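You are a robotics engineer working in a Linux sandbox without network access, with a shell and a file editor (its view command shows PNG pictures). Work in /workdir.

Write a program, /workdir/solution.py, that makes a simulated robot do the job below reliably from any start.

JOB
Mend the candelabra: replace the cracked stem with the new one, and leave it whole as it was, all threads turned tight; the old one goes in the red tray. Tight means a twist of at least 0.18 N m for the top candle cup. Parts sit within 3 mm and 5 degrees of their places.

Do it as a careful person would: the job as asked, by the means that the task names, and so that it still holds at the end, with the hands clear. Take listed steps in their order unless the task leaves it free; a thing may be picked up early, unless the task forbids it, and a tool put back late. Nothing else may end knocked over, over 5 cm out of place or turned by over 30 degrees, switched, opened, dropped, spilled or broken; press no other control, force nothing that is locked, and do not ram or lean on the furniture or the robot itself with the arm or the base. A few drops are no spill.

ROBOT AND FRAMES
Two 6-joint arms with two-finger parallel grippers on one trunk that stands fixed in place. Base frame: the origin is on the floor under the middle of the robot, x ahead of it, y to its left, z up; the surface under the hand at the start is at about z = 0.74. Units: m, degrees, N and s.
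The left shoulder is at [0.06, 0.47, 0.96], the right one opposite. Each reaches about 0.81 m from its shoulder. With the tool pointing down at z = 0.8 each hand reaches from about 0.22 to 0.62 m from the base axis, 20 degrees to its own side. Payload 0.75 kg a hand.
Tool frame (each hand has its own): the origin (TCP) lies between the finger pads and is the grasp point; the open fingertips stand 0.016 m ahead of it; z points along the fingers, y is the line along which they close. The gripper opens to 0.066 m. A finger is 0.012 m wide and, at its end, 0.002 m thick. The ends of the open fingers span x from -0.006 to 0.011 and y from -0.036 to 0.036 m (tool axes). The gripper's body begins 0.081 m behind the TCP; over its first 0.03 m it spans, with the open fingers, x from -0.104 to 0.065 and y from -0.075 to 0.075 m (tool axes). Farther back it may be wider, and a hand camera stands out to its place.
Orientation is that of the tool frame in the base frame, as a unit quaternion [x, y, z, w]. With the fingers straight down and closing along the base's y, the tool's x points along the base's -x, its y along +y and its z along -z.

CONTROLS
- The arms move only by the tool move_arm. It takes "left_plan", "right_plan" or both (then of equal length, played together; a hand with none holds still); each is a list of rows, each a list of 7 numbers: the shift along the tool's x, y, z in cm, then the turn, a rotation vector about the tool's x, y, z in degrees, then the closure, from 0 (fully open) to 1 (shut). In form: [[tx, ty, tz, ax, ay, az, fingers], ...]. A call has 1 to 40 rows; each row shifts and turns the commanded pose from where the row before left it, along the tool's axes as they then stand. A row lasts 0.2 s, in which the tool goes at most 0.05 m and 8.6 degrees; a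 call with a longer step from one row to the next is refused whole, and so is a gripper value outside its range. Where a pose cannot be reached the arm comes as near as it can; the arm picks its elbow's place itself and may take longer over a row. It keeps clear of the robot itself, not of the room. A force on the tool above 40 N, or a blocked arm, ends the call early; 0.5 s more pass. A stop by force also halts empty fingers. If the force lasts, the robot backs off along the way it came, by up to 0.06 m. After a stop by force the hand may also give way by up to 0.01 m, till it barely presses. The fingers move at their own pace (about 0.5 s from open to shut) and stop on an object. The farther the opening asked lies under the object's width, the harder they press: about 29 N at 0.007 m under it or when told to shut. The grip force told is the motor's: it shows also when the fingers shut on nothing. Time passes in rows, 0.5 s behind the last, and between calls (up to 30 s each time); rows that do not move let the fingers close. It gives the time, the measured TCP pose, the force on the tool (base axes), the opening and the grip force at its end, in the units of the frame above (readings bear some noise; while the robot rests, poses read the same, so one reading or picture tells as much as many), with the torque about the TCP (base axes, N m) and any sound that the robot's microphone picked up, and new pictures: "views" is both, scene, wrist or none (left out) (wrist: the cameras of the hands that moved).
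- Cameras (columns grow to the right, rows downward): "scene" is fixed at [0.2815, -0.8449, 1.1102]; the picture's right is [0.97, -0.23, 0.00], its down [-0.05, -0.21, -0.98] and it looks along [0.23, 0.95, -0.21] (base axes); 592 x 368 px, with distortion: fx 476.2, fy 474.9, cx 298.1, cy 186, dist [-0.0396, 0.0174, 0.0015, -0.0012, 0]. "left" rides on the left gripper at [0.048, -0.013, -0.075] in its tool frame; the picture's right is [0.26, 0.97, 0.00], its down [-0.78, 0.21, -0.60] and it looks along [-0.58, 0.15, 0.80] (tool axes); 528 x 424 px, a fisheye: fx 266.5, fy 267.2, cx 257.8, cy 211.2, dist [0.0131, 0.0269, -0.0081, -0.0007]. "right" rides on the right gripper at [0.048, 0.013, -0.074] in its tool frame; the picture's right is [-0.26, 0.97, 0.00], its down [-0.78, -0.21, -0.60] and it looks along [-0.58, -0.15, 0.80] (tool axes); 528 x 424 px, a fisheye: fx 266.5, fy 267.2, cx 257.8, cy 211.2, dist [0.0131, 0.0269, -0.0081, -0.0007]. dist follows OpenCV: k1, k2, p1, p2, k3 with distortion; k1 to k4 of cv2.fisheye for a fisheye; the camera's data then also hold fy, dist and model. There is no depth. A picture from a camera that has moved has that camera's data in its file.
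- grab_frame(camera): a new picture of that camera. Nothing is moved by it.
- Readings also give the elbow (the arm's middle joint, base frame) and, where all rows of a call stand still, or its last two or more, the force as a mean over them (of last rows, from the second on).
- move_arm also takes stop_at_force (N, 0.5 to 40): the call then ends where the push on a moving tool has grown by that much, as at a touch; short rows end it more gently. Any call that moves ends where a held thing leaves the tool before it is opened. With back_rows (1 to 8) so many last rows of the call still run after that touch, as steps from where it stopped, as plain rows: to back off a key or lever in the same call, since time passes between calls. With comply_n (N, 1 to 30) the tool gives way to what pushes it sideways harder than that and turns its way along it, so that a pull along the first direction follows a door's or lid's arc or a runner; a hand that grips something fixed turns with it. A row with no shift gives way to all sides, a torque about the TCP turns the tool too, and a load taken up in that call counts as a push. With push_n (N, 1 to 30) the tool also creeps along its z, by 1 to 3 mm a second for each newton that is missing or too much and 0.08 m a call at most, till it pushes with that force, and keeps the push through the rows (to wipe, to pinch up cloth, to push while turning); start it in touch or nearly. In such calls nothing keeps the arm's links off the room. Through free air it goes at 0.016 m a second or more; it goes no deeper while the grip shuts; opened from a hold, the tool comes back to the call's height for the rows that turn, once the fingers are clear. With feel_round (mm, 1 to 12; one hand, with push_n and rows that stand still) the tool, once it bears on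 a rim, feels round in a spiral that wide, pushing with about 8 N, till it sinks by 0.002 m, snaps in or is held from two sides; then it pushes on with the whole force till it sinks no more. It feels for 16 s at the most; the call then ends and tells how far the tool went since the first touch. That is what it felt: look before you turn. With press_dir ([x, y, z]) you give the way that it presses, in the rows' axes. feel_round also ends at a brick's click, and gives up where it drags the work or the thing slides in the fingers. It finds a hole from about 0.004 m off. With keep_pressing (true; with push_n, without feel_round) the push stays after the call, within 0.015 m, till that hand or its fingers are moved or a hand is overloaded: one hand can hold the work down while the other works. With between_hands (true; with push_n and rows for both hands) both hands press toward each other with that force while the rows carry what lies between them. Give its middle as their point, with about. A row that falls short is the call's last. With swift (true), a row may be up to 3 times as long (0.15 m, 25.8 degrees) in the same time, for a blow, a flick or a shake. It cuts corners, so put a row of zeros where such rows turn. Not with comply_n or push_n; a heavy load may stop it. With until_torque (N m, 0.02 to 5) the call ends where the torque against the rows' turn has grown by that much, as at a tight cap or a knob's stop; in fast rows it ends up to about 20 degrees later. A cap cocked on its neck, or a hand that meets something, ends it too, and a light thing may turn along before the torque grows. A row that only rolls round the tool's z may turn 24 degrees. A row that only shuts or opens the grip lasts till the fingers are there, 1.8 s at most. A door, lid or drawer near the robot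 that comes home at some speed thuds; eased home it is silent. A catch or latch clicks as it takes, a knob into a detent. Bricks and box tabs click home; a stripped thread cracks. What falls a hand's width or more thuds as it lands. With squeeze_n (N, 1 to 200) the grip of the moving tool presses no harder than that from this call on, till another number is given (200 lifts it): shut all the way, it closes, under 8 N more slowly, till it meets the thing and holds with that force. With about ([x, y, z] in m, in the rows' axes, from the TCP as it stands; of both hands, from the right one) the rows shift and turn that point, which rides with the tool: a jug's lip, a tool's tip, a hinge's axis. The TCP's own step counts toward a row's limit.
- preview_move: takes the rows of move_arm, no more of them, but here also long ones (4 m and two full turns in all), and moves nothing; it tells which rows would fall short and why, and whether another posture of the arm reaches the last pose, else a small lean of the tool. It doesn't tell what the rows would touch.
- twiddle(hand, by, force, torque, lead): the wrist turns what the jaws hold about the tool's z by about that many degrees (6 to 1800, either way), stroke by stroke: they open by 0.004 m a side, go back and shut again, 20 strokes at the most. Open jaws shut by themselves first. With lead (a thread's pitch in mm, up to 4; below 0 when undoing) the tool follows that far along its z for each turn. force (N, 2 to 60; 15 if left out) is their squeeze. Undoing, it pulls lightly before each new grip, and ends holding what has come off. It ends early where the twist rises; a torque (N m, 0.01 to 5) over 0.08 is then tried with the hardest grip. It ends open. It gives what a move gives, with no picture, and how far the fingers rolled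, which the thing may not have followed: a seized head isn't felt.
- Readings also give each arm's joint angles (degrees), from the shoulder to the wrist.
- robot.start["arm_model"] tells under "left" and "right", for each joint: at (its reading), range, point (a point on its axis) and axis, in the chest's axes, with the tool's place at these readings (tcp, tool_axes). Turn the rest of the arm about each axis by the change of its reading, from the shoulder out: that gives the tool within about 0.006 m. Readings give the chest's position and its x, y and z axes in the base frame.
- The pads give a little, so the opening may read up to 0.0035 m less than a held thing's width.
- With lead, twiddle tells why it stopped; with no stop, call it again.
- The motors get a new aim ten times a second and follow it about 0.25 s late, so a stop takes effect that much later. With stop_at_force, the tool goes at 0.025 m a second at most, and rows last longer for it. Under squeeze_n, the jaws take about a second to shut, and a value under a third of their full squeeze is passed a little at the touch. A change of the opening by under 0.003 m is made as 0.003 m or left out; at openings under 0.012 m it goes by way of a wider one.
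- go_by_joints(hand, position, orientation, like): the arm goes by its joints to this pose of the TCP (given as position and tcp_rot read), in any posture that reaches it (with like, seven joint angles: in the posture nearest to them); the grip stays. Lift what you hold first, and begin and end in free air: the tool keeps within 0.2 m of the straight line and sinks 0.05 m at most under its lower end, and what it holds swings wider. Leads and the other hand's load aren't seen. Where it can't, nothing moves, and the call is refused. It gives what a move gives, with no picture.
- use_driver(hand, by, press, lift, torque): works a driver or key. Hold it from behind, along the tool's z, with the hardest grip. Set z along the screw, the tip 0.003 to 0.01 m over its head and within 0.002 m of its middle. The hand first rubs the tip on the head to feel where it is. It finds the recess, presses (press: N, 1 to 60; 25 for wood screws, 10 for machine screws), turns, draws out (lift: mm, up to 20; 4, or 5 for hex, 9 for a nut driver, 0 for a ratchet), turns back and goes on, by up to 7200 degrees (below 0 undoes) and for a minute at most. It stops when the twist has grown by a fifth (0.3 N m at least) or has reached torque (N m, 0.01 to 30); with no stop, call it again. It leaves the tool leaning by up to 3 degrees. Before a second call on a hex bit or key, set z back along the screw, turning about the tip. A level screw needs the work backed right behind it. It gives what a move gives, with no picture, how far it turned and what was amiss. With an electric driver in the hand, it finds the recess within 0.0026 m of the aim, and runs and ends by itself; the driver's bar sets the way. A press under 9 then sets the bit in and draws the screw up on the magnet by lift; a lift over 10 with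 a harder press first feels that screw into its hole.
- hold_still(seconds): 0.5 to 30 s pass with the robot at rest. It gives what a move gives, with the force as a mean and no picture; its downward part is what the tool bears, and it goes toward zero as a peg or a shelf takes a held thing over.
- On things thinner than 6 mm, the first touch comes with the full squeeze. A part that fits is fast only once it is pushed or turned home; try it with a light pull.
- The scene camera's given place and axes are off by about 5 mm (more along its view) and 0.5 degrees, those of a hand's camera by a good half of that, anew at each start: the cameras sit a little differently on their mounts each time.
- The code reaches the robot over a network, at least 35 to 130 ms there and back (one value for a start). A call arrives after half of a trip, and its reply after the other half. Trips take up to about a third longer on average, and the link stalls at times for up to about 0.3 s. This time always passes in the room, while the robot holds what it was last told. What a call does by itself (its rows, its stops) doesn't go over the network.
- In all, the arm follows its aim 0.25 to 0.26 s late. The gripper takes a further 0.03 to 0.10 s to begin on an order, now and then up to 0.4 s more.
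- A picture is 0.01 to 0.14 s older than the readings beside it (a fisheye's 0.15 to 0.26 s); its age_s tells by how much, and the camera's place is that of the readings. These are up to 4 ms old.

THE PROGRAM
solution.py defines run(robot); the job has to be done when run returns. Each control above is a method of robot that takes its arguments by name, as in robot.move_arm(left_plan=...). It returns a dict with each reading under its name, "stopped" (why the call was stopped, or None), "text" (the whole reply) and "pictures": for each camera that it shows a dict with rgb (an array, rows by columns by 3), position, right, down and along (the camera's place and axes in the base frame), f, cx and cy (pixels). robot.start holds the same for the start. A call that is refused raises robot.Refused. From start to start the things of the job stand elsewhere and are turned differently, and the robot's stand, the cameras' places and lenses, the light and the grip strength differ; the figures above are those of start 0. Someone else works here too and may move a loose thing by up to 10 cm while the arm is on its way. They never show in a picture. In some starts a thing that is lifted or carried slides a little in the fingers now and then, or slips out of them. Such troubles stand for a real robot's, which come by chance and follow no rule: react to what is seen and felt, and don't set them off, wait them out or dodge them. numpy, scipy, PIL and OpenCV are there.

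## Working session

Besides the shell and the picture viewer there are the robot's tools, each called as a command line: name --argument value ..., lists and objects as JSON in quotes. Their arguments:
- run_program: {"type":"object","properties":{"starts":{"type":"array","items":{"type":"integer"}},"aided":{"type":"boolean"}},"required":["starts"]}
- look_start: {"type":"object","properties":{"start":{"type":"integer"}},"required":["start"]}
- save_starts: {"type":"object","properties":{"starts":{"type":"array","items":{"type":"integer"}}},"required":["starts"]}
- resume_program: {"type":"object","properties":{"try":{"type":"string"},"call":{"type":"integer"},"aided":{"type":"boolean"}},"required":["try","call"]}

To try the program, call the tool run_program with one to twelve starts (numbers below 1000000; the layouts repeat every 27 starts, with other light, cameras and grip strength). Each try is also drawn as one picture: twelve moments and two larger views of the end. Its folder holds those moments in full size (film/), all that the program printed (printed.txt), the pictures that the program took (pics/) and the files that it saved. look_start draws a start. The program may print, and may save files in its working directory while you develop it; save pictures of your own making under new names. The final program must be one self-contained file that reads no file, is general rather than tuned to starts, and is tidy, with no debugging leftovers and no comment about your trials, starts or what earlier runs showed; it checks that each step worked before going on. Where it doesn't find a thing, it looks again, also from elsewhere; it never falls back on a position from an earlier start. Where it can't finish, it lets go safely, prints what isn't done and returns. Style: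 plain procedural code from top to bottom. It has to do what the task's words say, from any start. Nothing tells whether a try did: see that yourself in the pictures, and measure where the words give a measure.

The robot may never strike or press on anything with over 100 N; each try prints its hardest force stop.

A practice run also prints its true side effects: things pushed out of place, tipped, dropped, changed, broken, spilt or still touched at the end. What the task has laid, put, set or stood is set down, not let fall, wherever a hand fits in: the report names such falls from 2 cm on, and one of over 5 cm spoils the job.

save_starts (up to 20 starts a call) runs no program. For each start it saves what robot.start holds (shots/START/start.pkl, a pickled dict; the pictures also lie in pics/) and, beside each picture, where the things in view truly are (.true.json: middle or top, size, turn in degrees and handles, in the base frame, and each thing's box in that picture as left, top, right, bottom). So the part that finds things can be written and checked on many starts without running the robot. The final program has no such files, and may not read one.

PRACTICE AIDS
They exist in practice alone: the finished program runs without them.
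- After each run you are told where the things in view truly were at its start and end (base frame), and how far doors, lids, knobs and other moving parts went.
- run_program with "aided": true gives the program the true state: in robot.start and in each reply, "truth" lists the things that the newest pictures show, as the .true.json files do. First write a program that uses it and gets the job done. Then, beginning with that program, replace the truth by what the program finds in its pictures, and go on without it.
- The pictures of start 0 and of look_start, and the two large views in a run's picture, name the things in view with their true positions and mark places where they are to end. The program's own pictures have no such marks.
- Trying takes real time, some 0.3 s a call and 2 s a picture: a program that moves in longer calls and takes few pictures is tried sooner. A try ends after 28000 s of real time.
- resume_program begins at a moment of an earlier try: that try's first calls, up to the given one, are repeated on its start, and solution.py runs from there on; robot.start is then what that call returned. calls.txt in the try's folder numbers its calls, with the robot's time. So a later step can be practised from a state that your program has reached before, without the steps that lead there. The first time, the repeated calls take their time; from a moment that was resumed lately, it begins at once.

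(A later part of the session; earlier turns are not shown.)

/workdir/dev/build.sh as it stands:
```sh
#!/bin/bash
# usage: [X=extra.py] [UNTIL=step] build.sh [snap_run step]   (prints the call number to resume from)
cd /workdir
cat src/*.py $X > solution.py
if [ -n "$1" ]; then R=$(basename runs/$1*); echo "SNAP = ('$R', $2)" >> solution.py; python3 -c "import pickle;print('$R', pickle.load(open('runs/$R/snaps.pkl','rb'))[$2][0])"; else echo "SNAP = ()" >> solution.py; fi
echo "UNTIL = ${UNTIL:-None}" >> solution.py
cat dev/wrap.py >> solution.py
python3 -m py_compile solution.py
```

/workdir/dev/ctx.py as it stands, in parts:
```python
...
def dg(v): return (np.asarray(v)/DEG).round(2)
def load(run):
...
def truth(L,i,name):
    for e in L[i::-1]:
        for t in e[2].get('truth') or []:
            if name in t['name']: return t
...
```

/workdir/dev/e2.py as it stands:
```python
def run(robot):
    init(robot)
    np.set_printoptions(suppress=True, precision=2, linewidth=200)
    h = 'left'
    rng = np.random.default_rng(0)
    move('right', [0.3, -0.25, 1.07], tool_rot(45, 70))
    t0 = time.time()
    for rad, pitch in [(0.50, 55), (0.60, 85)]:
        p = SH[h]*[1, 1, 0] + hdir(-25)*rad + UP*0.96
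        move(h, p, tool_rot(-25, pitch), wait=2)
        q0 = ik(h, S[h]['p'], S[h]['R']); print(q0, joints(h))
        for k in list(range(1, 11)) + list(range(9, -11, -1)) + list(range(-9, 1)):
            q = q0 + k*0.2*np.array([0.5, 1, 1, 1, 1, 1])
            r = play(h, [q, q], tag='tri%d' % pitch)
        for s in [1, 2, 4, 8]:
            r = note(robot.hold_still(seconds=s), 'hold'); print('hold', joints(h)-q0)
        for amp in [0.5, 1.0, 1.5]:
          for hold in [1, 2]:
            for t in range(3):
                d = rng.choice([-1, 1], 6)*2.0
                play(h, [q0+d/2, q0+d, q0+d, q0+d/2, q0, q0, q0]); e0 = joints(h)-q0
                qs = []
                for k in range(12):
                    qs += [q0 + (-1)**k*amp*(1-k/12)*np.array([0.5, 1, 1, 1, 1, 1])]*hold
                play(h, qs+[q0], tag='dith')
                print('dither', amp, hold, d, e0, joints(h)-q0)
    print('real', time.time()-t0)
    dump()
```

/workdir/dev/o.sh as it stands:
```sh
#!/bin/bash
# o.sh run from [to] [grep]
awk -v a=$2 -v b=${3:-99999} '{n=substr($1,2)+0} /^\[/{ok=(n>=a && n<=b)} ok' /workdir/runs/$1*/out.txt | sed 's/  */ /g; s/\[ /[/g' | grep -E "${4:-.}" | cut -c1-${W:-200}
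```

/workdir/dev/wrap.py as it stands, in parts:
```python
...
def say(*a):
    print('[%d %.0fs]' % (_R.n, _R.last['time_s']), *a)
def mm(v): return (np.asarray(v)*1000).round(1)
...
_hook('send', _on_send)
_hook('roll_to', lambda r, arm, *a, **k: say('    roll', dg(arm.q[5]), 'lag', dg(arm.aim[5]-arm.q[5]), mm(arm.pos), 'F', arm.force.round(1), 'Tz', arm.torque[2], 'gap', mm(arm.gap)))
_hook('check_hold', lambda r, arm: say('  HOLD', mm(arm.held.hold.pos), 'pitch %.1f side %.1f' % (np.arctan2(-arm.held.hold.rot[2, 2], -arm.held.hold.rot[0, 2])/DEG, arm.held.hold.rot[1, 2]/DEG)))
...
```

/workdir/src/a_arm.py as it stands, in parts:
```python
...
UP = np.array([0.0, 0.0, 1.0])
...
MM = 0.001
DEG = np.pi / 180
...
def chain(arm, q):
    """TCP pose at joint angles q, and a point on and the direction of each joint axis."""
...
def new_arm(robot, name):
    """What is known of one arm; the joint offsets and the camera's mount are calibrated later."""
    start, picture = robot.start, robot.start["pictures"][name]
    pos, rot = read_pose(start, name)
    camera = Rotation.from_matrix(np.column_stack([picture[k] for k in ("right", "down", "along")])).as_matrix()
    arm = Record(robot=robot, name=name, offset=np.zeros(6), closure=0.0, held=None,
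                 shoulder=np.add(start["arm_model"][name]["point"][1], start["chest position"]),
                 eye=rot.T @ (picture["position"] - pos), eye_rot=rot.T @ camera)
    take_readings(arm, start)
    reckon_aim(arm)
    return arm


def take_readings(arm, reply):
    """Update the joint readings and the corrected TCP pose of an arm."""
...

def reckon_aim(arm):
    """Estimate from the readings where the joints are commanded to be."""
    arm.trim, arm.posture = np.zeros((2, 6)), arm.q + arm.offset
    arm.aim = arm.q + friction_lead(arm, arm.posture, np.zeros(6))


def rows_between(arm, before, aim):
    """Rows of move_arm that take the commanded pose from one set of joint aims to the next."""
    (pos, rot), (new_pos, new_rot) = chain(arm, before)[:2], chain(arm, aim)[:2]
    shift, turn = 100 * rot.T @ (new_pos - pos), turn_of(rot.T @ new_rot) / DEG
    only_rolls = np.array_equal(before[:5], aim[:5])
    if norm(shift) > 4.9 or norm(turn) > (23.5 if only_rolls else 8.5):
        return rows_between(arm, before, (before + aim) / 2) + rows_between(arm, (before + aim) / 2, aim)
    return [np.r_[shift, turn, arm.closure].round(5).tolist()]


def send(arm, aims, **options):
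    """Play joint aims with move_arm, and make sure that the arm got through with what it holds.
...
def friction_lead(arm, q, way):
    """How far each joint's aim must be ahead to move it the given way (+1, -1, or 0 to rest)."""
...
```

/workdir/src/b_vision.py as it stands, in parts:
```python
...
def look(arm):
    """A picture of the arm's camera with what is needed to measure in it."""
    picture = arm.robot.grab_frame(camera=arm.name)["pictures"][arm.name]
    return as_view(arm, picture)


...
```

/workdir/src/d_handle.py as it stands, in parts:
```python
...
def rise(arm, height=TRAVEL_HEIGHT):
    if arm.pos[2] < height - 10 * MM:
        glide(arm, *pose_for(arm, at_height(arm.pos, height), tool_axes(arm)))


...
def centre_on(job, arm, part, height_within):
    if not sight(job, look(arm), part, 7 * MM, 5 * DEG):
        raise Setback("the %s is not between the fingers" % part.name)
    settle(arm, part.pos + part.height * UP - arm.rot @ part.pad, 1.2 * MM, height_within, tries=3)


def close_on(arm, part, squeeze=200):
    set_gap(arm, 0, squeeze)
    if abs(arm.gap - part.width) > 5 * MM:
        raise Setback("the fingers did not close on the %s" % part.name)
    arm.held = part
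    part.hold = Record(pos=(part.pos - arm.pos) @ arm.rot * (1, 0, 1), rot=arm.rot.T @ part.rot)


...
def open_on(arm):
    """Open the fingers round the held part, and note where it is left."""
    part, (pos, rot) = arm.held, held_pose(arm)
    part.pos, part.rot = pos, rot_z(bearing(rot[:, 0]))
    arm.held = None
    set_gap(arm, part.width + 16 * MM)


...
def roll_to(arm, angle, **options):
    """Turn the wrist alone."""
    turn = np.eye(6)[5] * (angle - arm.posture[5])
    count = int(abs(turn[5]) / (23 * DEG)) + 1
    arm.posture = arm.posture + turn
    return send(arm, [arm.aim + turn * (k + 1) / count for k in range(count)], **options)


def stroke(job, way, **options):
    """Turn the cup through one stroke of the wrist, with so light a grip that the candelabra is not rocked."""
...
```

```bash
cd /workdir; dev/o.sh 019 0 50 'OFFSET|STEP|TRUTH|HOLD|!!|SETB|COMES|gap l 0'; dev/o.sh 019 51 999 'OFFSET|STEP|TRUTH|HOLD|!!|SETB|COMES|roll' | grep -v 'roll -15'
```

```text
[0 0s] STEP 11 call 365 mount ['drip pan']
[10 666s] gap l 0 -> 53.2 [355.4 359.3 760.6]
[15 676s] TRUTH pan 453 31 964 y-2 t1
[15 676s] HOLD [4.1 -0.3 19.2] pitch 71.2 side 0.9
[18 682s] TRUTH pan 456 33 933 y-2 t0
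[18 682s] OFFSET drip pan [-1.6 1. -2.6] across 1.8 own [-0.9 -2. -4.3] own across -2.2
[25 689s] TRUTH pan 454 30 924 y-2 t1
[25 689s] OFFSET drip pan [1.8 1.7 7. ] across -0.2 own [0.1 1. 6.6] own across 0.8
[32 701s] TRUTH pan 454 31 909 y-2 t0
[32 701s] STEP 12 call 397 mount ['candle cup']
[41 714s] gap l 0 -> 27.4 [271.3 214.4 765. ]
[45 722s] TRUTH cup 451 30 992 y-155 t1
[45 722s] HOLD [5.3 -0.2 23.4] pitch 74.3 side 0.1
[48 729s] TRUTH cup 454 28 950 y-155 t2
[48 729s] OFFSET candle cup [0.2 1.3 -7.7] across 0.7 own [0.3 2.4 -7.2] own across 2.0
[53 734s] TRUTH cup 456 29 943 y-155 t3
[53 734s] OFFSET candle cup [-0.9 1.4 -0.2] across 1.6 own [-0.5 1. -0.5] own across 0.5
[61 742s] TRUTH cup 453 31 940 y-155 t0
[61 742s] OFFSET candle cup [0.7 -0.2 2.5] across -0.7 own [1. -0.7 2.6] own across 0.1
[65 751s] TRUTH foot 453 31 833 y-3 t0; new 453 31 801 y-98 t0; collar 453 31 840 y-3 t0; piece 453 31 870 y-2 t0; ball 453 31 887 y-3 t0; pan 453 31 909 y-3 t0; cup 453 32 940 y150 t0
[67 754s] COMES UP False
[68 754s] TRUTH foot 452 31 833 y-3 t0; new 453 31 801 y-99 t0; collar 452 31 840 y-3 t0; cup 452 31 940 y150 t0
[70 755s] TRUTH new 453 31 800 y-99 t0; ball 453 30 887 y-3 t0; pan 453 30 909 y-3 t0
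[76 769s] roll 155.51 lag 0.49 [444.4 32. 950.1] F [-2. 1.2 -0.4] Tz 0.03 gap 28.8
[77 769s] TRUTH collar 452 31 840 y-4 t0; cup 452 31 939 y-168 t0
[82 780s] roll 155.3 lag 0.69 [444.4 32.2 950. ] F [2.1 -2.6 0.6] Tz 0.02 gap 28.8
[83 780s] TRUTH new 453 30 800 y-99 t0; piece 453 31 870 y-3 t0; ball 453 30 887 y-4 t0; pan 453 30 909 y-4 t0; cup 452 31 938 y-131 t0
[91 796s] roll 155.68 lag 0.31 [444.7 31.8 945.3] F [2.3 -2.7 -0.2] Tz 0.04 gap 28.6
[92 796s] TRUTH foot 452 31 833 y-4 t0; new 452 30 800 y-99 t0; ball 452 30 887 y-4 t0; pan 452 30 909 y-4 t0; cup 452 31 937 y-94 t0
[97 807s] roll 155.49 lag 0.5 [444.9 31.8 945.5] F [-1.3 -0.1 0.2] Tz 0.06 gap 28.6
[98 807s] TRUTH new 452 30 801 y-100 t0; piece 452 31 870 y-3 t0; cup 452 31 936 y-59 t0
[101 812s] TRUTH new 452 30 800 y-100 t0
[103 820s] roll 155.59 lag 0.41 [444.9 31.8 946.9] F [-1. -0.7 -0.2] Tz 0.04 gap 29.1
[104 820s] TRUTH collar 451 31 840 y-4 t0; cup 452 31 935 y-20 t0
[111 833s] roll 155.44 lag 0.56 [444.9 31.2 938. ] F [1.8 -1. -0.1] Tz 0.04 gap 28.3
[112 833s] TRUTH foot 451 31 833 y-4 t0; cup 451 31 934 y39 t0
[118 844s] !! stopped in row 11 (left hand): the torque grew by the amount asked; the commanded pose is now the measured one ['stopped in row 11 (left hand): the torque grew by the amount asked; the c
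[118 844s] roll 39.19 lag 0.0 [443.3 34.2 942.7] F [-3.7 4.9 0.1] Tz -0.05 gap 29.4
[119 844s] TRUTH foot 451 30 833 y-5 t0; collar 451 30 840 y-5 t0; piece 452 30 870 y-4 t0; ball 451 30 887 y-5 t0; pan 451 30 909 y-5 t0; cup 451 30 933 y-162 t0
[121 846s] roll -21.35 lag -0.24 [444.1 32.8 943.3] F [0.4 -0.3 0.8] Tz 0.0 gap 44.2
[127 852s] roll -18.7 lag 1.11 [440.5 30.9 939.6] F [-6.1 6. -2.8] Tz 0.1 gap 28.0
[128 852s] TRUTH foot 449 29 833 y-7 t0; new 450 29 801 y-103 t0; collar 449 29 840 y-7 t0; piece 449 29 870 y-6 t0; ball 449 29 887 y-7 t0; pan 449 29 909 y-7 t0; cup 448 30 933 y-166 t0
[129 853s] roll -14.49 lag 0.9 [437.8 28.4 939.6] F [-0.8 -0.5 -0.5] Tz 0.07 gap 28.0
[130 853s] TRUTH foot 446 26 833 y-12 t0; new 447 26 801 y-107 t0; collar 446 27 840 y-12 t0; piece 447 26 870 y-11 t0; ball 446 26 887 y-12 t0; pan 446 26 909 y-12 t0; cup 446 27 933 y-170 t0
[131 854s] roll -11.11 lag 1.52 [436.3 27.9 939.2] F [-7.8 5.7 -3.5] Tz 0.16 gap 28.0
[132 854s] TRUTH foot 444 26 833 y-15 t0; new 445 26 800 y-111 t0; collar 444 26 840 y-15 t0; piece 445 26 870 y-14 t0; ball 444 26 887 y-15 t0; pan 444 26 909 y-15 t0; cup 444 26 933 y-174 t0
```

```bash
cd /workdir; cat > dev/t12.py <<'E'
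exec(open('/workdir/dev/ctx.py').read())
X=[];Y=[];Q=[]
for run in ('016','017','018','019'):
    job,L,view=load(run); arm=job.left
    for i,(n,k,r) in enumerate(L):
        if r.get('stopped'): break
        if 'left_plan' in k and 'aim' in r:
            take_readings(arm,r); tcp,_,pts,ax=chain(arm,arm.q)
            tau=np.cross(ax,tcp-pts)@np.array(r['left_force'])+ax@arm.torque
            X.append((r['aim']-arm.q-friction_lead(Record(**{**vars(arm),'trim':np.zeros((2,6))}),arm.q+arm.offset,np.zeros(6)))/DEG);Y.append(tau)
X=np.array(X);Y=np.array(Y)
for j in range(6):
    x,y=X[:,j],Y[:,j]; a=np.polyfit(x,y,1); b=np.polyfit(y,x,1)
    print(j,'x sd %.2f mean %.2f y sd %.2f'%(x.std(),x.mean(),y.std()),'slope',a,1/b[0],'corr %.2f'%np.corrcoef(x,y)[0,1])
job,L,view=load('019')
for i in (66,67,117,118,120,121,123,124,125,126,127,129,131):
    r=L[i][2]
    if 'aim' in r:
        take_readings(job.left,r); print(i,dg(r['aim']-job.left.q),dg(job.left.q),job.left.force,job.left.torque)
print(L[118][2]['text'])
E
python3 dev/t12.py; dev/o.sh 019 62 126 | grep -v TRUTH
```

```text
0 x sd 0.12 mean -0.09 y sd 0.30 slope [-0.17 -0.03] -33.56917175865174 corr -0.07
1 x sd 0.33 mean -0.48 y sd 0.88 slope [-0.8  -0.08] -8.880959381686106 corr -0.30
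2 x sd 0.37 mean 0.31 y sd 0.95 slope [-0.33  0.22] -20.03816980465626 corr -0.13
3 x sd 0.92 mean -0.23 y sd 0.10 slope [0. 0.] 9445.365296847542 corr 0.00
4 x sd 0.27 mean -0.10 y sd 0.62 slope [-0.57 -0.11] -9.757531849803227 corr -0.24
5 x sd 0.97 mean 0.12 y sd 0.03 slope [-0. -0.] -0.3276345878819268 corr -0.08
66 [-0.01 -3.2  -0.08 -0.54 -0.19 -0.06] [-43.01  44.63  43.12 -15.3   82.9   58.4 ] [ 6.8 -6.3 -9.6] [-0.07 -0.1  -0.01]
67 [ 0.01 -1.91  0.4  -0.49 -0.51  0.01] [-43.07  44.98  42.5  -15.22  83.32  58.28] [ 0.8 -1.8 -6.5] [ 0.08  0.02 -0.02]
117 [-0.11 -1.52  0.15 -0.01  0.04 -0.08] [ -47.5    44.98   42.59   -3.     82.5  -158.92] [ 1.45 -1.57  1.72] [0.05 0.03 0.  ]
118 [ 0.   -0.9  -0.5  -0.   -0.04  0.  ] [-47.44  44.98  42.46  -2.91  83.34  39.19] [-3.7  4.9  0.1] [ 0.    0.03 -0.05]
120 [-0.02 -0.96 -0.65  0.03  0.64  0.02] [-47.42  45.04  42.6   -2.94  82.66  39.17] [ 2.29 -2.21  0.51] [0.06 0.11 0.01]
121 [-0.02 -0.9  -0.43  0.19  0.34 -0.24] [-47.41  44.98  42.38  -3.1   82.96 -21.35] [ 0.4 -0.3  0.8] [ 0.03 -0.05  0.  ]
123 [-0.02 -1.06 -1.12  0.19  0.92  0.21] [-47.59  45.63  42.6   -3.1   82.38 -21.8 ] [ 5.  -5.   2.1] [ 0.05  0.08 -0.01]
124 [-0.01 -1.35 -1.18  0.16  0.84  0.18] [-47.61  45.53  43.08  -3.07  82.47 -21.76] [ 1.3 -1.7 -1.4] [-0.07 -0.06  0.01]
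125 [-0.03 -1.13 -1.02  0.09  0.81  0.22] [-47.61  45.21  42.69  -3.    82.49 -21.81] [ 4.8 -5.7  1. ] [ 0.06  0.08 -0.01]
126 [-0.03 -1.12 -1.11  0.09  0.84  0.32] [-47.6   45.19  42.78  -2.99  82.47 -21.91] [ 1.34 -1.51  0.07] [-0.1   0.04 -0.04]
127 [ 0.14 -1.08 -1.05  0.27  0.4   1.11] [-47.77  45.15  42.72  -3.18  82.9  -18.7 ] [-6.1  6.  -2.8] [-0.23 -0.02  0.1 ]
129 [ 0.47 -1.11 -1.01  0.37  0.41  0.9 ] [-48.1   45.18  42.68  -3.28  82.89 -14.49] [-0.8 -0.5 -0.5] [-0.07  0.13  0.07]
131 [ 0.6  -1.16 -0.96  0.41  0.19  1.52] [-48.24  45.24  42.63  -3.31  83.11 -11.11] [-7.8  5.7 -3.5] [-0.22  0.05  0.16]
time_s: 844.4
left_position: [0.4488, 0.0316, 0.9466]
left_tcp_rot: [0.683, 0.726, -0.031, 0.079]
left_force: [-3.7, 4.9, 0.1]
left_torque: [0.0, 0.03, -0.05]
left_finger_gap: 0.0294
left_gripper_force: 2.9
left_joint angles: [47.4, 45.0, 0.0, 42.5, 2.9, 83.4, -39.2]
left_elbow: [0.2317, 0.283, 1.1298]
right_position: [0.4136, -0.2823, 1.0665]
right_tcp_rot: [-0.169, 0.961, 0.104, 0.195]
right_force: [0.6, 0.4, 0.3]
right_torque: [0.0, 0.01, -0.02]
right_finger_gap: 0.0658
right_gripper_force: 0.0
right_joint angles: [25.2, -8.1, 0.0, 101.7, 6.3, 61.7, 3.5]
right_elbow: [0.075, -0.463, 1.2649]
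left joints allow a turn about the tool's z of: [130.0, -210.0]
chest position: [-0.0001, -0.0, 0.96]
chest axes: [[1.0, 0.0, 0.0], [0.0, 1.0, 0.0], [0.0, 0.0, 1.0]]
stopped in row 11 (left hand): the torque grew by the amount asked; the commanded pose is now the measured one
[62 744s] mv r 2 [365.4 -74.1 1001.4] err [1.4 0.5 1.4] q [7. -10. 2.] F [0.5 1.4 0.3] gap 65.8
[63 748s] mv r 11 [413.6 -285.4 1058.9] err [0.5 -3.2 -1.1] q [6. 61. 4.] F [-1.4 -0.9 -1.6] gap 65.8
[64 751s] mv l 10 [446.2 34.6 947.1] err [0.6 0.9 1.4] q [-15. 83. 58.] F [-5. 4.5 -7.7] gap 27.4
[66 753s] mv l 5 [445.6 35.1 947.4] err [-0.6 0.4 -15.7] q [-15. 83. 58.] F [6.8 -6.3 -9.6] gap 27.4
[67 754s] mv l 1 [445.6 34.5 947.1] err [-0.6 -0.1 -0. ] q [-15. 83. 58.] F [0.8 -1.8 -6.5] gap 27.4
[67 754s] COMES UP False
[69 755s] gap l 44.5 -> 44.5 [445.6 34.4 947.1]
[71 758s] mv l 10 [445.8 34.2 949.1] err [0.3 0.6 1.8] q [-3. 82. -1.] F [-0.9 -1.4 -0.3] gap 44.5
[72 760s] roll -158.72 lag -0.25 [446.1 33.1 953.2] F [0. 0.2 -0.6] Tz 0.01 gap 44.5
[73 760s] fit#18 l brass3 [446.1 29.8 925.3] tilt [1.1 -0.2] yaw -177 sc 0.87 sup 0.94 n 151
[74 762s] mv l 1 [444.1 31.9 948.3] err [-0.9 -0.5 -0.6] q [-3. 83. -159.] F [-3.3 3.8 -3.1] gap 44.5
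[75 764s] gap l 0 -> 28.6 [445. 31.9 948.6]
[76 769s] roll 155.51 lag 0.49 [444.4 32. 950.1] F [-2. 1.2 -0.4] Tz 0.03 gap 28.8
[78 770s] gap l 44.5 -> 44.8 [445.2 31.4 949.4]
[79 774s] roll -158.53 lag -0.47 [444.8 32.1 948.8] F [1.3 -1. -0.4] Tz -0.02 gap 44.8
[80 774s] fit#19 l brass3 [446.1 29.8 924. ] tilt [1.1 -0.3] yaw -131 sc 0.85 sup 0.91 n 161
[81 776s] gap l 0 -> 29.4 [445. 32.1 949. ]
[82 780s] roll 155.3 lag 0.69 [444.4 32.2 950. ] F [2.1 -2.6 0.6] Tz 0.02 gap 28.8
[84 781s] gap l 44.5 -> 44.8 [444.8 31.9 950.1]
[85 785s] roll -158.91 lag -0.1 [444.9 31.2 949.8] F [2.8 -3.5 1.7] Tz -0.03 gap 44.8
[86 785s] fit#20 l brass3 [445.7 30. 921.8] tilt [0.9 -0.6] yaw -85 sc 0.84 sup 0.91 n 153
[87 786s] mv l 1 [443.6 32.9 950.4] err [-0.7 -0.6 5. ] q [-3. 83. -159.] F [-4. 5.2 -1.5] gap 44.8
[88 787s] mv l 1 [444.8 31.2 947.2] err [-1. -0.3 1.5] q [-3. 83. -159.] F [0.9 -1. 0.2] gap 44.8
[89 788s] mv l 1 [443.8 32.9 944.8] err [-1.1 0.3 -0.7] q [-3. 83. -159.] F [-3.4 3.9 -0.7] gap 44.8
[90 790s] gap l 0 -> 28.8 [444.5 33.3 945.4]
[91 796s] roll 155.68 lag 0.31 [444.7 31.8 945.3] F [2.3 -2.7 -0.2] Tz 0.04 gap 28.6
[93 797s] gap l 44.5 -> 44.5 [444.7 31.8 945.3]
[94 801s] roll -158.81 lag -0.2 [443.7 32.6 945.6] F [-3.8 3.7 -2.4] Tz 0.03 gap 44.5
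[95 801s] fit#21 l brass3 [445.1 30.2 921.7] tilt [1.3 -0.5] yaw -39 sc 0.84 sup 0.90 n 164
[96 803s] gap l 0 -> 29.4 [444.6 31.7 945.5]
[97 807s] roll 155.49 lag 0.5 [444.9 31.8 945.5] F [-1.3 -0.1 0.2] Tz 0.06 gap 28.6
[99 808s] gap l 44.5 -> 44.5 [444.8 31.6 945.4]
[100 812s] roll -158.61 lag -0.4 [443.9 32.8 944.1] F [-2.7 3. -2.2] Tz -0.01 gap 44.5
[101 812s] fit#22 l brass3 [445.4 29.7 920.4] tilt [0.8 -0.5] yaw 5 sc 0.82 sup 0.91 n 163
[102 814s] gap l 0 -> 30.0 [444.2 32.4 948.1]
[103 820s] roll 155.59 lag 0.41 [444.9 31.8 946.9] F [-1. -0.7 -0.2] Tz 0.04 gap 29.1
[105 821s] gap l 44.5 -> 44.0 [444.5 32. 945.7]
[106 824s] roll -158.85 lag -0.16 [444.5 32. 946.3] F [2.5 -2.6 -0.6] Tz 0.0 gap 44.0
[107 824s] fit#23 l brass3 [445.3 29.3 919.3] tilt [1.2 -0.1] yaw 49 sc 0.85 sup 0.92 n 157
[108 826s] mv l 1 [443.7 32.7 946.1] err [-0.4 0.8 3.2] q [-3. 83. -159.] F [-4.2 4.9 -2.9] gap 44.0
[109 827s] mv l 1 [444.3 30.8 940.6] err [-0.7 -0.6 -2.5] q [-3. 83. -159.] F [4.4 -4.7 1.4] gap 44.0
[110 828s] gap l 0 -> 28.3 [443.8 32.8 938.8]
[111 833s] roll 155.44 lag 0.56 [444.9 31.2 938. ] F [1.8 -1. -0.1] Tz 0.04 gap 28.3
[113 834s] gap l 44.5 -> 44.2 [444.8 31.2 938.1]
[114 838s] roll -158.61 lag -0.39 [444.7 31.7 939.4] F [-2.4 3.5 -1.8] Tz 0.01 gap 44.2
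[115 838s] fit#24 l brass3 [444.5 30.2 918.3] tilt [1.3 -0.6] yaw 93 sc 0.81 sup 0.90 n 172
[116 839s] mv l 1 [443.6 33.1 941.3] err [-0.6 0.6 -0.9] q [-3. 83. -159.] F [-3.3 3.5 -2.3] gap 44.2
[117 841s] gap l 0 -> 28.6 [444.3 31.8 942.3]
[118 844s] !! stopped in row 11 (left hand): the torque grew by the amount asked; the commanded pose is now the measured one ['stopped in row 11 (left hand): the torque grew by the amount asked; the c
[118 844s] roll 39.19 lag 0.0 [443.3 34.2 942.7] F [-3.7 4.9 0.1] Tz -0.05 gap 29.4
[120 845s] gap l 44.5 -> 44.2 [444.6 32.9 941.5]
[121 846s] roll -21.35 lag -0.24 [444.1 32.8 943.3] F [0.4 -0.3 0.8] Tz 0.0 gap 44.2
[122 846s] fit#25 l brass3 [442.6 30.5 916.5] tilt [-0.7 1. ] yaw -107 sc 0.65 sup 0.82 n 157
[123 848s] mv l 1 [443.4 30.8 935.7] err [0.5 -1.2 -4.7] q [-3. 82. -22.] F [5. -5. 2.1] gap 44.2
[124 849s] mv l 1 [442.1 32.2 934. ] err [0.5 -1.3 -6.2] q [-3. 82. -22.] F [1.3 -1.7 -1.4] gap 44.2
[125 850s] mv l 1 [443.2 31.3 939.4] err [1.5 -1.9 -0.9] q [-3. 82. -22.] F [4.8 -5.7 1. ] gap 44.2
[126 852s] gap l 0 -> 28.0 [443.1 31.5 939.1]
```

```bash
cd /workdir
python3 - <<'E'
p='/workdir/src/a_arm.py'; s=open(p).read()
s=s.replace('''    take_readings(arm, start)
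    reckon_aim(arm)
''','''    take_readings(arm, start)
    reset_aim(arm)
    arm.aim = arm.q + friction_lead(arm, arm.posture, np.zeros(6))
''')
old=s[s.index('def reckon_aim'):s.index('def rows_between')]
s=s.replace(old,'''def reset_aim(arm):
    """Take the joints to be commanded to where they read, as they are after a stop."""
    arm.aim, arm.posture, arm.trim = arm.q, arm.q + arm.offset, np.zeros((2, 6))


''').replace('reckon_aim','reset_aim')
open(p,'w').write(s)
E
cat > dev/x1.py <<'E'


def bear_down(arm, force):
    tcp, _, points, axes = chain(arm, arm.q + arm.offset)
    give = np.cross(axes, tcp - points) @ UP * -force / np.array([50, 140, 120, 50, 40, 10])
    send(arm, [arm.aim + give * min(k, 3) / 3 for k in range(1, 7)])
    say('PUSH', force, mm(arm.pos), dg(arm.q), 'F', arm.force, 'T', arm.torque, mm(arm.gap))


def mount(job, cup):
    arm = job.left
    e = _pk.load(open('/workdir/runs/019_start29/log.pkl', 'rb'))[113][2]
    take_readings(arm, e); reset_aim(arm); arm.aim = e['aim']
    arm.trim[:] = arm.aim - arm.q - friction_lead(arm, arm.posture, np.zeros(6))
    cup.mounted = True; cup.pos = np.array([.4445, .030, .918])
    stroke(job, 1, until_torque=0.07)
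    open_on(arm)
    for way, limit in ((1, 0.4), (-1, 0.6), (1, 1.1)):
        roll_to(arm, -way * 20 * DEG)
        centre_on(job, arm, cup, 2 * MM)
        close_on(arm, cup)
        for f in (8, 8, 8): bear_down(arm, f)
        look(arm)
        yaw = _R.truth['candelabra foot']['yaw']
        for k in range(20 if way > 0 else 10):
            roll_to(arm, way * (-17 + 3 * k) * DEG)
            if k % 3 == 2: look(arm)
            if abs(_R.truth['candelabra foot']['yaw'] - yaw) > 6 or abs(arm.torque[2]) > limit: break
        look(arm)
        roll_to(arm, arm.posture[5] - (arm.aim[5] - arm.q[5]))
        bear_down(arm, -24)
        open_on(arm); look(arm)
    rise(arm)
E
X=dev/x1.py dev/build.sh 019 12
```

```text
019_start29 397
```

resume_program --try "019_start29" --call 478 --aided true

```text
start 29: the program ran to its end; ended at 859 s after 18 calls; force stops 1, the hardest at 40 N; side effects: candle pan is still touched; candle cup is still touched; picture: runs/020_start29/film.png
truly, at the start (base frame, m): candelabra foot middle [0.449, 0.038, 0.833], turned -14.0 degrees; new stem middle [0.484, 0.286, 0.773], turned -74.0 degrees; brass collar middle [0.449, 0.038, 0.84], turned -14.0 degrees; brass arm piece middle [0.449, 0.038, 0.87], turned -14.0 degrees; white china ball middle [0.449, 0.038, 0.887], turned -14.0 degrees; brass drip pan middle [0.449, 0.038, 0.909], turned -14.0 degrees; top candle cup middle [0.449, 0.038, 0.933], turned -14.0 degrees; cracked stem middle [0.449, 0.038, 0.8], turned -14.0 degrees; scrap tray top [0.521, -0.115, 0.744], turned -91.0 degrees; red tray middle [0.521, -0.115, 0.754], turned -91.0 degrees; cedar block middle [0.295, -0.385, 0.779], turned -73.0 degrees; brush middle [0.37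, -0.385, 0.784], turned -88.0 degrees; folded grey shorts middle [0.336, -0.382, 0.763], turned -89.0 degrees; folded black shorts middle [0.323, -0.392, 0.747], turned -91.0 degrees
truly, at the end (base frame, m): candelabra foot middle [0.451, 0.031, 0.833], turned -4.0 degrees; new stem middle [0.452, 0.03, 0.8], turned -100.0 degrees; brass collar middle [0.451, 0.031, 0.84], turned -5.0 degrees; brass arm piece middle [0.452, 0.03, 0.87], turned -3.0 degrees; white china ball middle [0.452, 0.03, 0.887], turned -4.0 degrees; brass drip pan middle [0.452, 0.03, 0.909], turned -4.0 degrees; top candle cup middle [0.451, 0.031, 0.933], turned -158.0 degrees; cracked stem middle [0.524, -0.117, 0.776], turned -37.0 degrees; scrap tray top [0.521, -0.115, 0.744], turned -91.0 degrees; red tray middle [0.521, -0.115, 0.754], turned -91.0 degrees; brush middle [0.37, -0.385, 0.784], turned -88.0 degrees; folded grey shorts middle [0.336, -0.382, 0.763], turned -89.0 degrees; cedar block middle [0.295, -0.385, 0.779], turned -73.0 degrees; green t-shirt middle [0.57, -0.351, 0.776], its own corners (two of the hem, then the upper outer ends) [[0.491, -0.355, 0.745], [0.563, -0.347, 0.745], [0.619, -0.449, 0.745], [0.515, -0.274, 0.745]], the middle of its top edge [0.654, -0.374, 0.749], 21% lying open; folded black shorts middle [0.323, -0.392, 0.747], turned -91.0 degrees; white tray middle [0.567, -0.36, 0.765], turned -90.0 degrees
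1121, in roll_to
    return send(arm, [arm.aim + turn * (k + 1) / count for k in range(count)], **options)
  File "solution.py", line 1312, in f
    r = orig(*a, **k); fn(r, *a, **k); return r
  File "solution.py", line 207, in send
    raise Setback("the %s arm was %s" % (arm.name, reply["stopped"]))
<run_path>.Setback: the left arm was stopped in row 1 (left hand): the force on the tool passed its limit at 40 N (the readings are from after the stop); the commanded pose is now the measured one
 real 78 s cpu 1
```

```bash
cd /workdir; dev/o.sh 020 0 999
```

```text
[0 0s] STEP 12 call 397 mount ['candle cup']
[1 837s] roll -158.46 lag -0.61 [444.9 30.8 941.5] F [-0.6 -0.3 -0.7] Tz 0.02 gap 66.1
[2 837s] fit#0 l brass3 [444.7 29.2 918.2] tilt [1.5 -0.3] yaw -125 sc 0.82 sup 0.87 n 167
[3 838s] mv l 1 [444.1 30.6 942. ] err [-0.3 -0.3 -0. ] q [-3. 83. -159.] F [1.9 -1.5 -1.6] gap 66.1
[4 841s] gap l 0 -> 29.4 [445.2 30.6 944.1]
[5 845s] !! stopped in row 10 (left hand): the torque grew by the amount asked; the commanded pose is now the measured one ['stopped in row 10 (left hand): the torque grew by the amount asked; the com
[5 845s] roll 38.88 lag 0.0 [444.8 32.2 944.7] F [2. -2.3 2.4] Tz -0.05 gap 29.7
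[6 846s] gap l 44.5 -> 44.5 [444.9 32. 944.7]
[7 847s] roll -21.71 lag 0.12 [443.9 32.9 944. ] F [-1.9 2.6 -1.2] Tz 0.0 gap 44.5
[8 847s] TRUTH cup 452 30 933 y-156 t0
[8 847s] fit#1 l brass3 [443.4 31.8 916.4] tilt [-0.6 0.7] yaw 37 sc 0.62 sup 0.80 n 156
[9 848s] mv l 1 [446. 30.4 948.8] err [1.3 -1.5 8.2] q [-3. 83. -22.] F [0.9 -0.4 0.5] gap 44.5
[10 850s] mv l 1 [444.6 31.9 943.9] err [0. -0.3 3.3] q [-3. 83. -22.] F [1.8 -2.6 -0.4] gap 44.5
[11 851s] mv l 1 [444.2 32.4 943.5] err [-0.4 -0. 3. ] q [-3. 84. -22.] F [-2. 2.2 -2.2] gap 44.5
[12 852s] gap l 0 -> 29.1 [443.9 31.9 944.2]
[13 853s] PUSH 8 [444. 31.9 943.9] [-47.55 45.2 41.85 -2.91 83.25 -21.96] F [2.63 -3.35 12.3 ] T [0.13 -0.01 -0.02] 29.1
[14 855s] PUSH 8 [441.7 32.8 931.1] [-47.67 46.11 42.49 -2.86 83.18 -21.8 ] F [6.36 -7.99 22.39] T [0.51 -0.03 -0.02] 25.8
[15 857s] PUSH 8 [441.7 32.8 930.8] [-47.68 46.14 42.5 -2.81 83.17 -21.64] F [2.88 -4.56 33.04] T [0.44 -0.3 0.03] 25.8
[16 857s] TRUTH foot 452 31 833 y-4 t0; new 452 30 800 y-100 t0; piece 452 30 870 y-3 t0; cup 452 31 933 y-156 t0
[17 858s] roll -20.22 lag 1.63 [441.4 33.4 930.8] F [-0.4 -1.9 31.2] Tz 0.25 gap 25.8
[18 859s] !! stopped in row 1 (left hand): the force on the tool passed its limit at 40 N (the readings are from after the stop); the commanded pose is now the measured one ['stops so far: 1, the hard
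```

```bash
cd /workdir; sed -i "s/'Tz', arm.torque\[2\], 'gap', mm(arm.gap)))$/'Tr %.2f' % -(arm.torque @ arm.rot[:, 2]), 'gap', mm(arm.gap)))/" dev/wrap.py
python3 - <<'E'
p='/workdir/dev/x1.py'; s=open(p).read()
s=s.replace('for f in (8, 8, 8): bear_down(arm, f)','bear_down(arm, 8)').replace('bear_down(arm, -24)','bear_down(arm, -8)')
s=s.replace('roll_to(arm, -way * 20 * DEG)','roll_to(arm, -way * 6 * DEG)').replace('range(20 if way > 0 else 10)','range(12)').replace('(-17 + 3 * k)','(-4.5 + 1.5 * k)').replace('((1, 0.4), (-1, 0.6), (1, 1.1))','((1, 0.6), (-1, 0.7))')
open(p,'w').write(s)
E
X=dev/x1.py dev/build.sh 019 12
```

```text
019_start29 397
```

resume_program --try "019_start29" --call 478 --aided true

```text
start 29: the program ran to its end; ended at 880 s after 58 calls; force stops 0; side effects: none; picture: runs/021_start29/film.png
truly, at the start (base frame, m): candelabra foot middle [0.449, 0.038, 0.833], turned -14.0 degrees; new stem middle [0.484, 0.286, 0.773], turned -74.0 degrees; brass collar middle [0.449, 0.038, 0.84], turned -14.0 degrees; brass arm piece middle [0.449, 0.038, 0.87], turned -14.0 degrees; white china ball middle [0.449, 0.038, 0.887], turned -14.0 degrees; brass drip pan middle [0.449, 0.038, 0.909], turned -14.0 degrees; top candle cup middle [0.449, 0.038, 0.933], turned -14.0 degrees; cracked stem middle [0.449, 0.038, 0.8], turned -14.0 degrees; scrap tray top [0.521, -0.115, 0.744], turned -91.0 degrees; red tray middle [0.521, -0.115, 0.754], turned -91.0 degrees; cedar block middle [0.295, -0.385, 0.779], turned -73.0 degrees; brush middle [0.37, -0.385, 0.784], turned -88.0 degrees; folded grey shorts middle [0.336, -0.382, 0.763], turned -89.0 degrees; folded black shorts middle [0.323, -0.392, 0.747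], turned -91.0 degrees
truly, at the end (base frame, m): candelabra foot middle [0.452, 0.031, 0.833], turned -4.0 degrees; new stem middle [0.453, 0.03, 0.8], turned -100.0 degrees; brass collar middle [0.452, 0.031, 0.84], turned -4.0 degrees; brass arm piece middle [0.453, 0.031, 0.87], turned -3.0 degrees; white china ball middle [0.453, 0.03, 0.887], turned -4.0 degrees; brass drip pan middle [0.453, 0.03, 0.909], turned -4.0 degrees; top candle cup middle [0.452, 0.031, 0.933], turned -149.0 degrees; cracked stem middle [0.524, -0.117, 0.776], turned -37.0 degrees; scrap tray top [0.521, -0.115, 0.744], turned -91.0 degrees; brush middle [0.37, -0.385, 0.784], turned -88.0 degrees; red tray middle [0.521, -0.115, 0.754], turned -91.0 degrees; folded grey shorts middle [0.336, -0.382, 0.763], turned -89.0 degrees; cedar block middle [0.295, -0.385, 0.779], turned -73.0 degrees; green t-shirt middle [0.57, -0.351, 0.776], its own corners (two of the hem, then the upper outer ends) [[0.491, -0.355, 0.745], [0.563, -0.347, 0.745], [0.619, -0.449, 0.745], [0.515, -0.274, 0.745]], the middle of its top edge [0.654, -0.374, 0.749], 21% lying open; folded black shorts middle [0.323, -0.392, 0.747], turned -91.0 degrees; white tray middle [0.567, -0.36, 0.765], turned -90.0 degrees
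 real 160 s cpu 1
```

```bash
cd /workdir; dev/o.sh 021 7 999 | sed -E 's/(new|collar|ball) [^;]*;//g'
```

```text
[7 846s] TRUTH  pan 453 30 909 y-4 t0; cup 452 30 933 y-151 t0
[7 846s] fit#1 l brass3 [444.3 31.5 916. ] tilt [-1.1 0.7] yaw 13 sc 0.66 sup 0.81 n 161
[8 847s] gap l 0 -> 27.7 [445.2 31.4 940.5]
[9 849s] PUSH 8 [445.2 31.6 940.3] [-47.48 45.39 42.2 -2.9 82.6 -7.95] F [0.64 -0.24 13.81] T [-0.07 -0.12 0.04] 27.7
[11 850s] roll -7.92 lag 1.83 [445.2 31.4 940.3] F [1.8 -2.9 16.2] Tr 0.11 gap 27.7
[12 850s] roll -6.32 lag 1.73 [445.1 31.5 940.2] F [-1.5 -0.5 13.3] Tr 0.10 gap 27.7
[13 851s] roll -4.61 lag 1.52 [445.2 31.4 940.1] F [2.2 -2.5 17.3] Tr 0.11 gap 27.7
[14 851s] TRUTH  cup 452 30 933 y-154 t0
[15 852s] roll -3.21 lag 1.62 [445. 31.5 940.1] F [3.1 -3.4 16.7] Tr 0.13 gap 27.7
[16 853s] roll -1.79 lag 1.7 [445. 31.5 940. ] F [1.9 -2. 14.4] Tr 0.14 gap 27.4
[17 854s] roll -0.22 lag 1.63 [445.1 31.3 939.8] F [2.5 -2.6 18. ] Tr 0.16 gap 27.4
[18 854s] TRUTH cup 452 30 933 y-158 t0
[19 854s] roll 1.12 lag 1.8 [444.9 31.4 939.8] F [-0.8 0.9 14.6] Tr 0.18 gap 27.4
[20 855s] roll 2.38 lag 2.03 [444.9 31.4 939.7] F [-1.1 1.6 15.2] Tr 0.18 gap 27.4
[21 856s] roll 3.78 lag 2.13 [445. 31.4 939.6] F [0.2 0.4 14. ] Tr 0.20 gap 27.4
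[22 856s] TRUTH pan 453 30 909 y-5 t0; cup 452 30 933 y-161 t0
[23 857s] roll 5.49 lag 1.92 [444.9 31.4 939.6] F [2.9 -1.6 17.3] Tr 0.12 gap 27.4
[24 857s] roll 6.88 lag 2.03 [444.9 31.4 939.5] F [-1.9 0.4 14.5] Tr 0.21 gap 27.4
[25 858s] roll 8.48 lag 1.93 [444.9 31.5 939.5] F [1.6 -2.6 16.6] Tr 0.18 gap 27.4
[26 858s] TRUTH piece 453 30 870 y-4 t0;  cup 452 30 933 y-166 t0
[28 859s] roll 8.68 lag -0.2 [444.9 31.6 939.4] F [-2.1 2. 12.6] Tr -0.12 gap 27.4
[29 861s] PUSH -8 [444.8 31.6 939.7] [-47.47 45.61 41.89 -3.02 82.96 8.58] F [-0.56 1.13 1.03] T [-0.02 -0.08 -0.07] 27.4
[30 862s] gap l 44.5 -> 44.5 [444.8 31.6 939.7]
[32 863s] roll 3.98 lag 0.44 [444.9 31.6 938.6] F [-1.7 1.7 -0.8] Tr -0.01 gap 44.5
[33 863s] fit#2 l brass3 [444. 32.2 916. ] tilt [-0.7 0.8] yaw -3 sc 0.70 sup 0.87 n 162
[34 864s] gap l 0 -> 27.7 [444.6 31.9 938.7]
[35 866s] PUSH 8 [444.9 31.6 938.4] [-47.47 45.69 41.98 -2.99 82.85 3.98] F [4.36 -4.11 14.99] T [0.04 0.12 -0.03] 27.7
[37 867s] roll 3.69 lag -0.78 [444.8 31.6 938.4] F [0.2 1.5 12.1] Tr -0.20 gap 27.7
[38 867s] roll 2.17 lag -0.76 [444.8 31.6 938.3] F [-1.6 1.5 12.2] Tr -0.17 gap 27.7
[39 868s] roll 0.67 lag -0.75 [444.8 31.8 938.3] F [-1.3 1.6 11.6] Tr -0.14 gap 27.7
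[40 868s] TRUTH piece 453 30 870 y-3 t0;  cup 452 31 933 y-162 t0
[41 869s] roll -0.79 lag -0.8 [444.8 31.8 938.2] F [-0.4 2.5 12.6] Tr -0.16 gap 27.7
[42 870s] roll -2.35 lag -0.74 [444.8 31.8 938.3] F [-1.5 0.9 11.6] Tr -0.15 gap 27.7
[43 870s] roll -3.95 lag -0.64 [444.7 31.8 938.1] F [-0.7 1.8 12.3] Tr -0.16 gap 27.7
[44 870s] TRUTH foot 452 31 833 y-4 t0; pan 453 30 909 y-4 t0; cup 452 31 933 y-158 t0
[45 871s] roll -5.61 lag -0.48 [444.7 31.9 938.1] F [-1.7 1.1 12. ] Tr -0.15 gap 27.7
[46 872s] roll -7.32 lag -0.27 [444.6 31.6 938.1] F [0.3 1.6 13.2] Tr -0.14 gap 27.7
[47 873s] roll -8.64 lag -0.45 [444.6 31.7 938.1] F [-1. 0.9 12.8] Tr -0.13 gap 27.7
[48 873s] TRUTH cup 452 31 933 y-154 t0
[49 874s] roll -10.4 lag -0.19 [444.6 31.7 938. ] F [-0.9 1.2 12.6] Tr -0.16 gap 27.7
[50 874s] roll -11.64 lag -0.45 [444.6 31.6 938. ] F [5. -5. 16.9] Tr -0.15 gap 27.7
[51 875s] roll -13.34 lag -0.25 [444.5 31.7 937.9] F [-0.4 0.8 12.5] Tr -0.13 gap 27.7
[52 875s] TRUTH  cup 452 31 933 y-149 t0
[53 875s] TRUTH piece 453 31 870 y-3 t0
[54 876s] roll -13.44 lag 0.1 [444.6 31.7 937.9] F [-0.4 1.5 12.1] Tr -0.11 gap 27.7
[55 878s] PUSH -8 [444.3 31.9 938.2] [-47.49 45.74 41.9 -2.99 83.09 -13.61] F [-3.71 4.52 -0.7 ] T [-0.14 -0.13 -0.03] 27.7
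[56 878s] gap l 44.5 -> 44.5 [445. 31.1 938.3]
[58 880s] mv l 2 [445. 28.4 1015.3] err [0. -2.7 15.3] q [-3. 81. -14.] F [1.9 -1.9 0.8] gap 44.5
```

```bash
cd /workdir; python3 - <<'E'
p='/workdir/dev/x1.py'; s=open(p).read()
s=s.replace('roll_to(arm, -way * 6 * DEG)','roll_to(arm, -way * 24 * DEG)').replace('(-4.5 + 1.5 * k)','(-20 + 4 * k)').replace('((1, 0.6), (-1, 0.7))','((1, 1), (1, 1), (1, 1))')
open(p,'w').write(s)
E
X=dev/x1.py dev/build.sh 019 12
```

```text
019_start29 397
```

resume_program --try "019_start29" --call 478 --aided true

```text
start 29: the program ran to its end; ended at 902 s after 87 calls; force stops 0; side effects: none; picture: runs/022_start29/film.png
truly, at the start (base frame, m): candelabra foot middle [0.449, 0.038, 0.833], turned -14.0 degrees; new stem middle [0.484, 0.286, 0.773], turned -74.0 degrees; brass collar middle [0.449, 0.038, 0.84], turned -14.0 degrees; brass arm piece middle [0.449, 0.038, 0.87], turned -14.0 degrees; white china ball middle [0.449, 0.038, 0.887], turned -14.0 degrees; brass drip pan middle [0.449, 0.038, 0.909], turned -14.0 degrees; top candle cup middle [0.449, 0.038, 0.933], turned -14.0 degrees; cracked stem middle [0.449, 0.038, 0.8], turned -14.0 degrees; scrap tray top [0.521, -0.115, 0.744], turned -91.0 degrees; red tray middle [0.521, -0.115, 0.754], turned -91.0 degrees; cedar block middle [0.295, -0.385, 0.779], turned -73.0 degrees; brush middle [0.37, -0.385, 0.784], turned -88.0 degrees; folded grey shorts middle [0.336, -0.382, 0.763], turned -89.0 degrees; folded black shorts middle [0.323, -0.392, 0.747], turned -91.0 degrees
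truly, at the end (base frame, m): candelabra foot middle [0.449, 0.03, 0.833], turned -9.0 degrees; new stem middle [0.449, 0.029, 0.8], turned -105.0 degrees; brass collar middle [0.448, 0.03, 0.84], turned -9.0 degrees; brass arm piece middle [0.449, 0.03, 0.87], turned -8.0 degrees; white china ball middle [0.449, 0.029, 0.887], turned -10.0 degrees; brass drip pan middle [0.449, 0.029, 0.909], turned -10.0 degrees; top candle cup middle [0.449, 0.03, 0.933], turned 147.0 degrees; cracked stem middle [0.524, -0.117, 0.776], turned -37.0 degrees; scrap tray top [0.521, -0.115, 0.744], turned -91.0 degrees; brush middle [0.37, -0.385, 0.784], turned -88.0 degrees; red tray middle [0.521, -0.115, 0.754], turned -91.0 degrees; folded grey shorts middle [0.336, -0.382, 0.763], turned -89.0 degrees; green t-shirt middle [0.57, -0.351, 0.776], its own corners (two of the hem, then the upper outer ends) [[0.491, -0.355, 0.745], [0.563, -0.347, 0.745], [0.619, -0.449, 0.745], [0.515, -0.274, 0.745]], the middle of its top edge [0.654, -0.374, 0.749], 21% lying open; folded black shorts middle [0.323, -0.392, 0.747], turned -91.0 degrees; white tray middle [0.567, -0.36, 0.765], turned -90.0 degrees; candelabra leaflet middle [0.779, -0.175, 0.873], turned -90.0 degrees
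 real 246 s cpu 2
```

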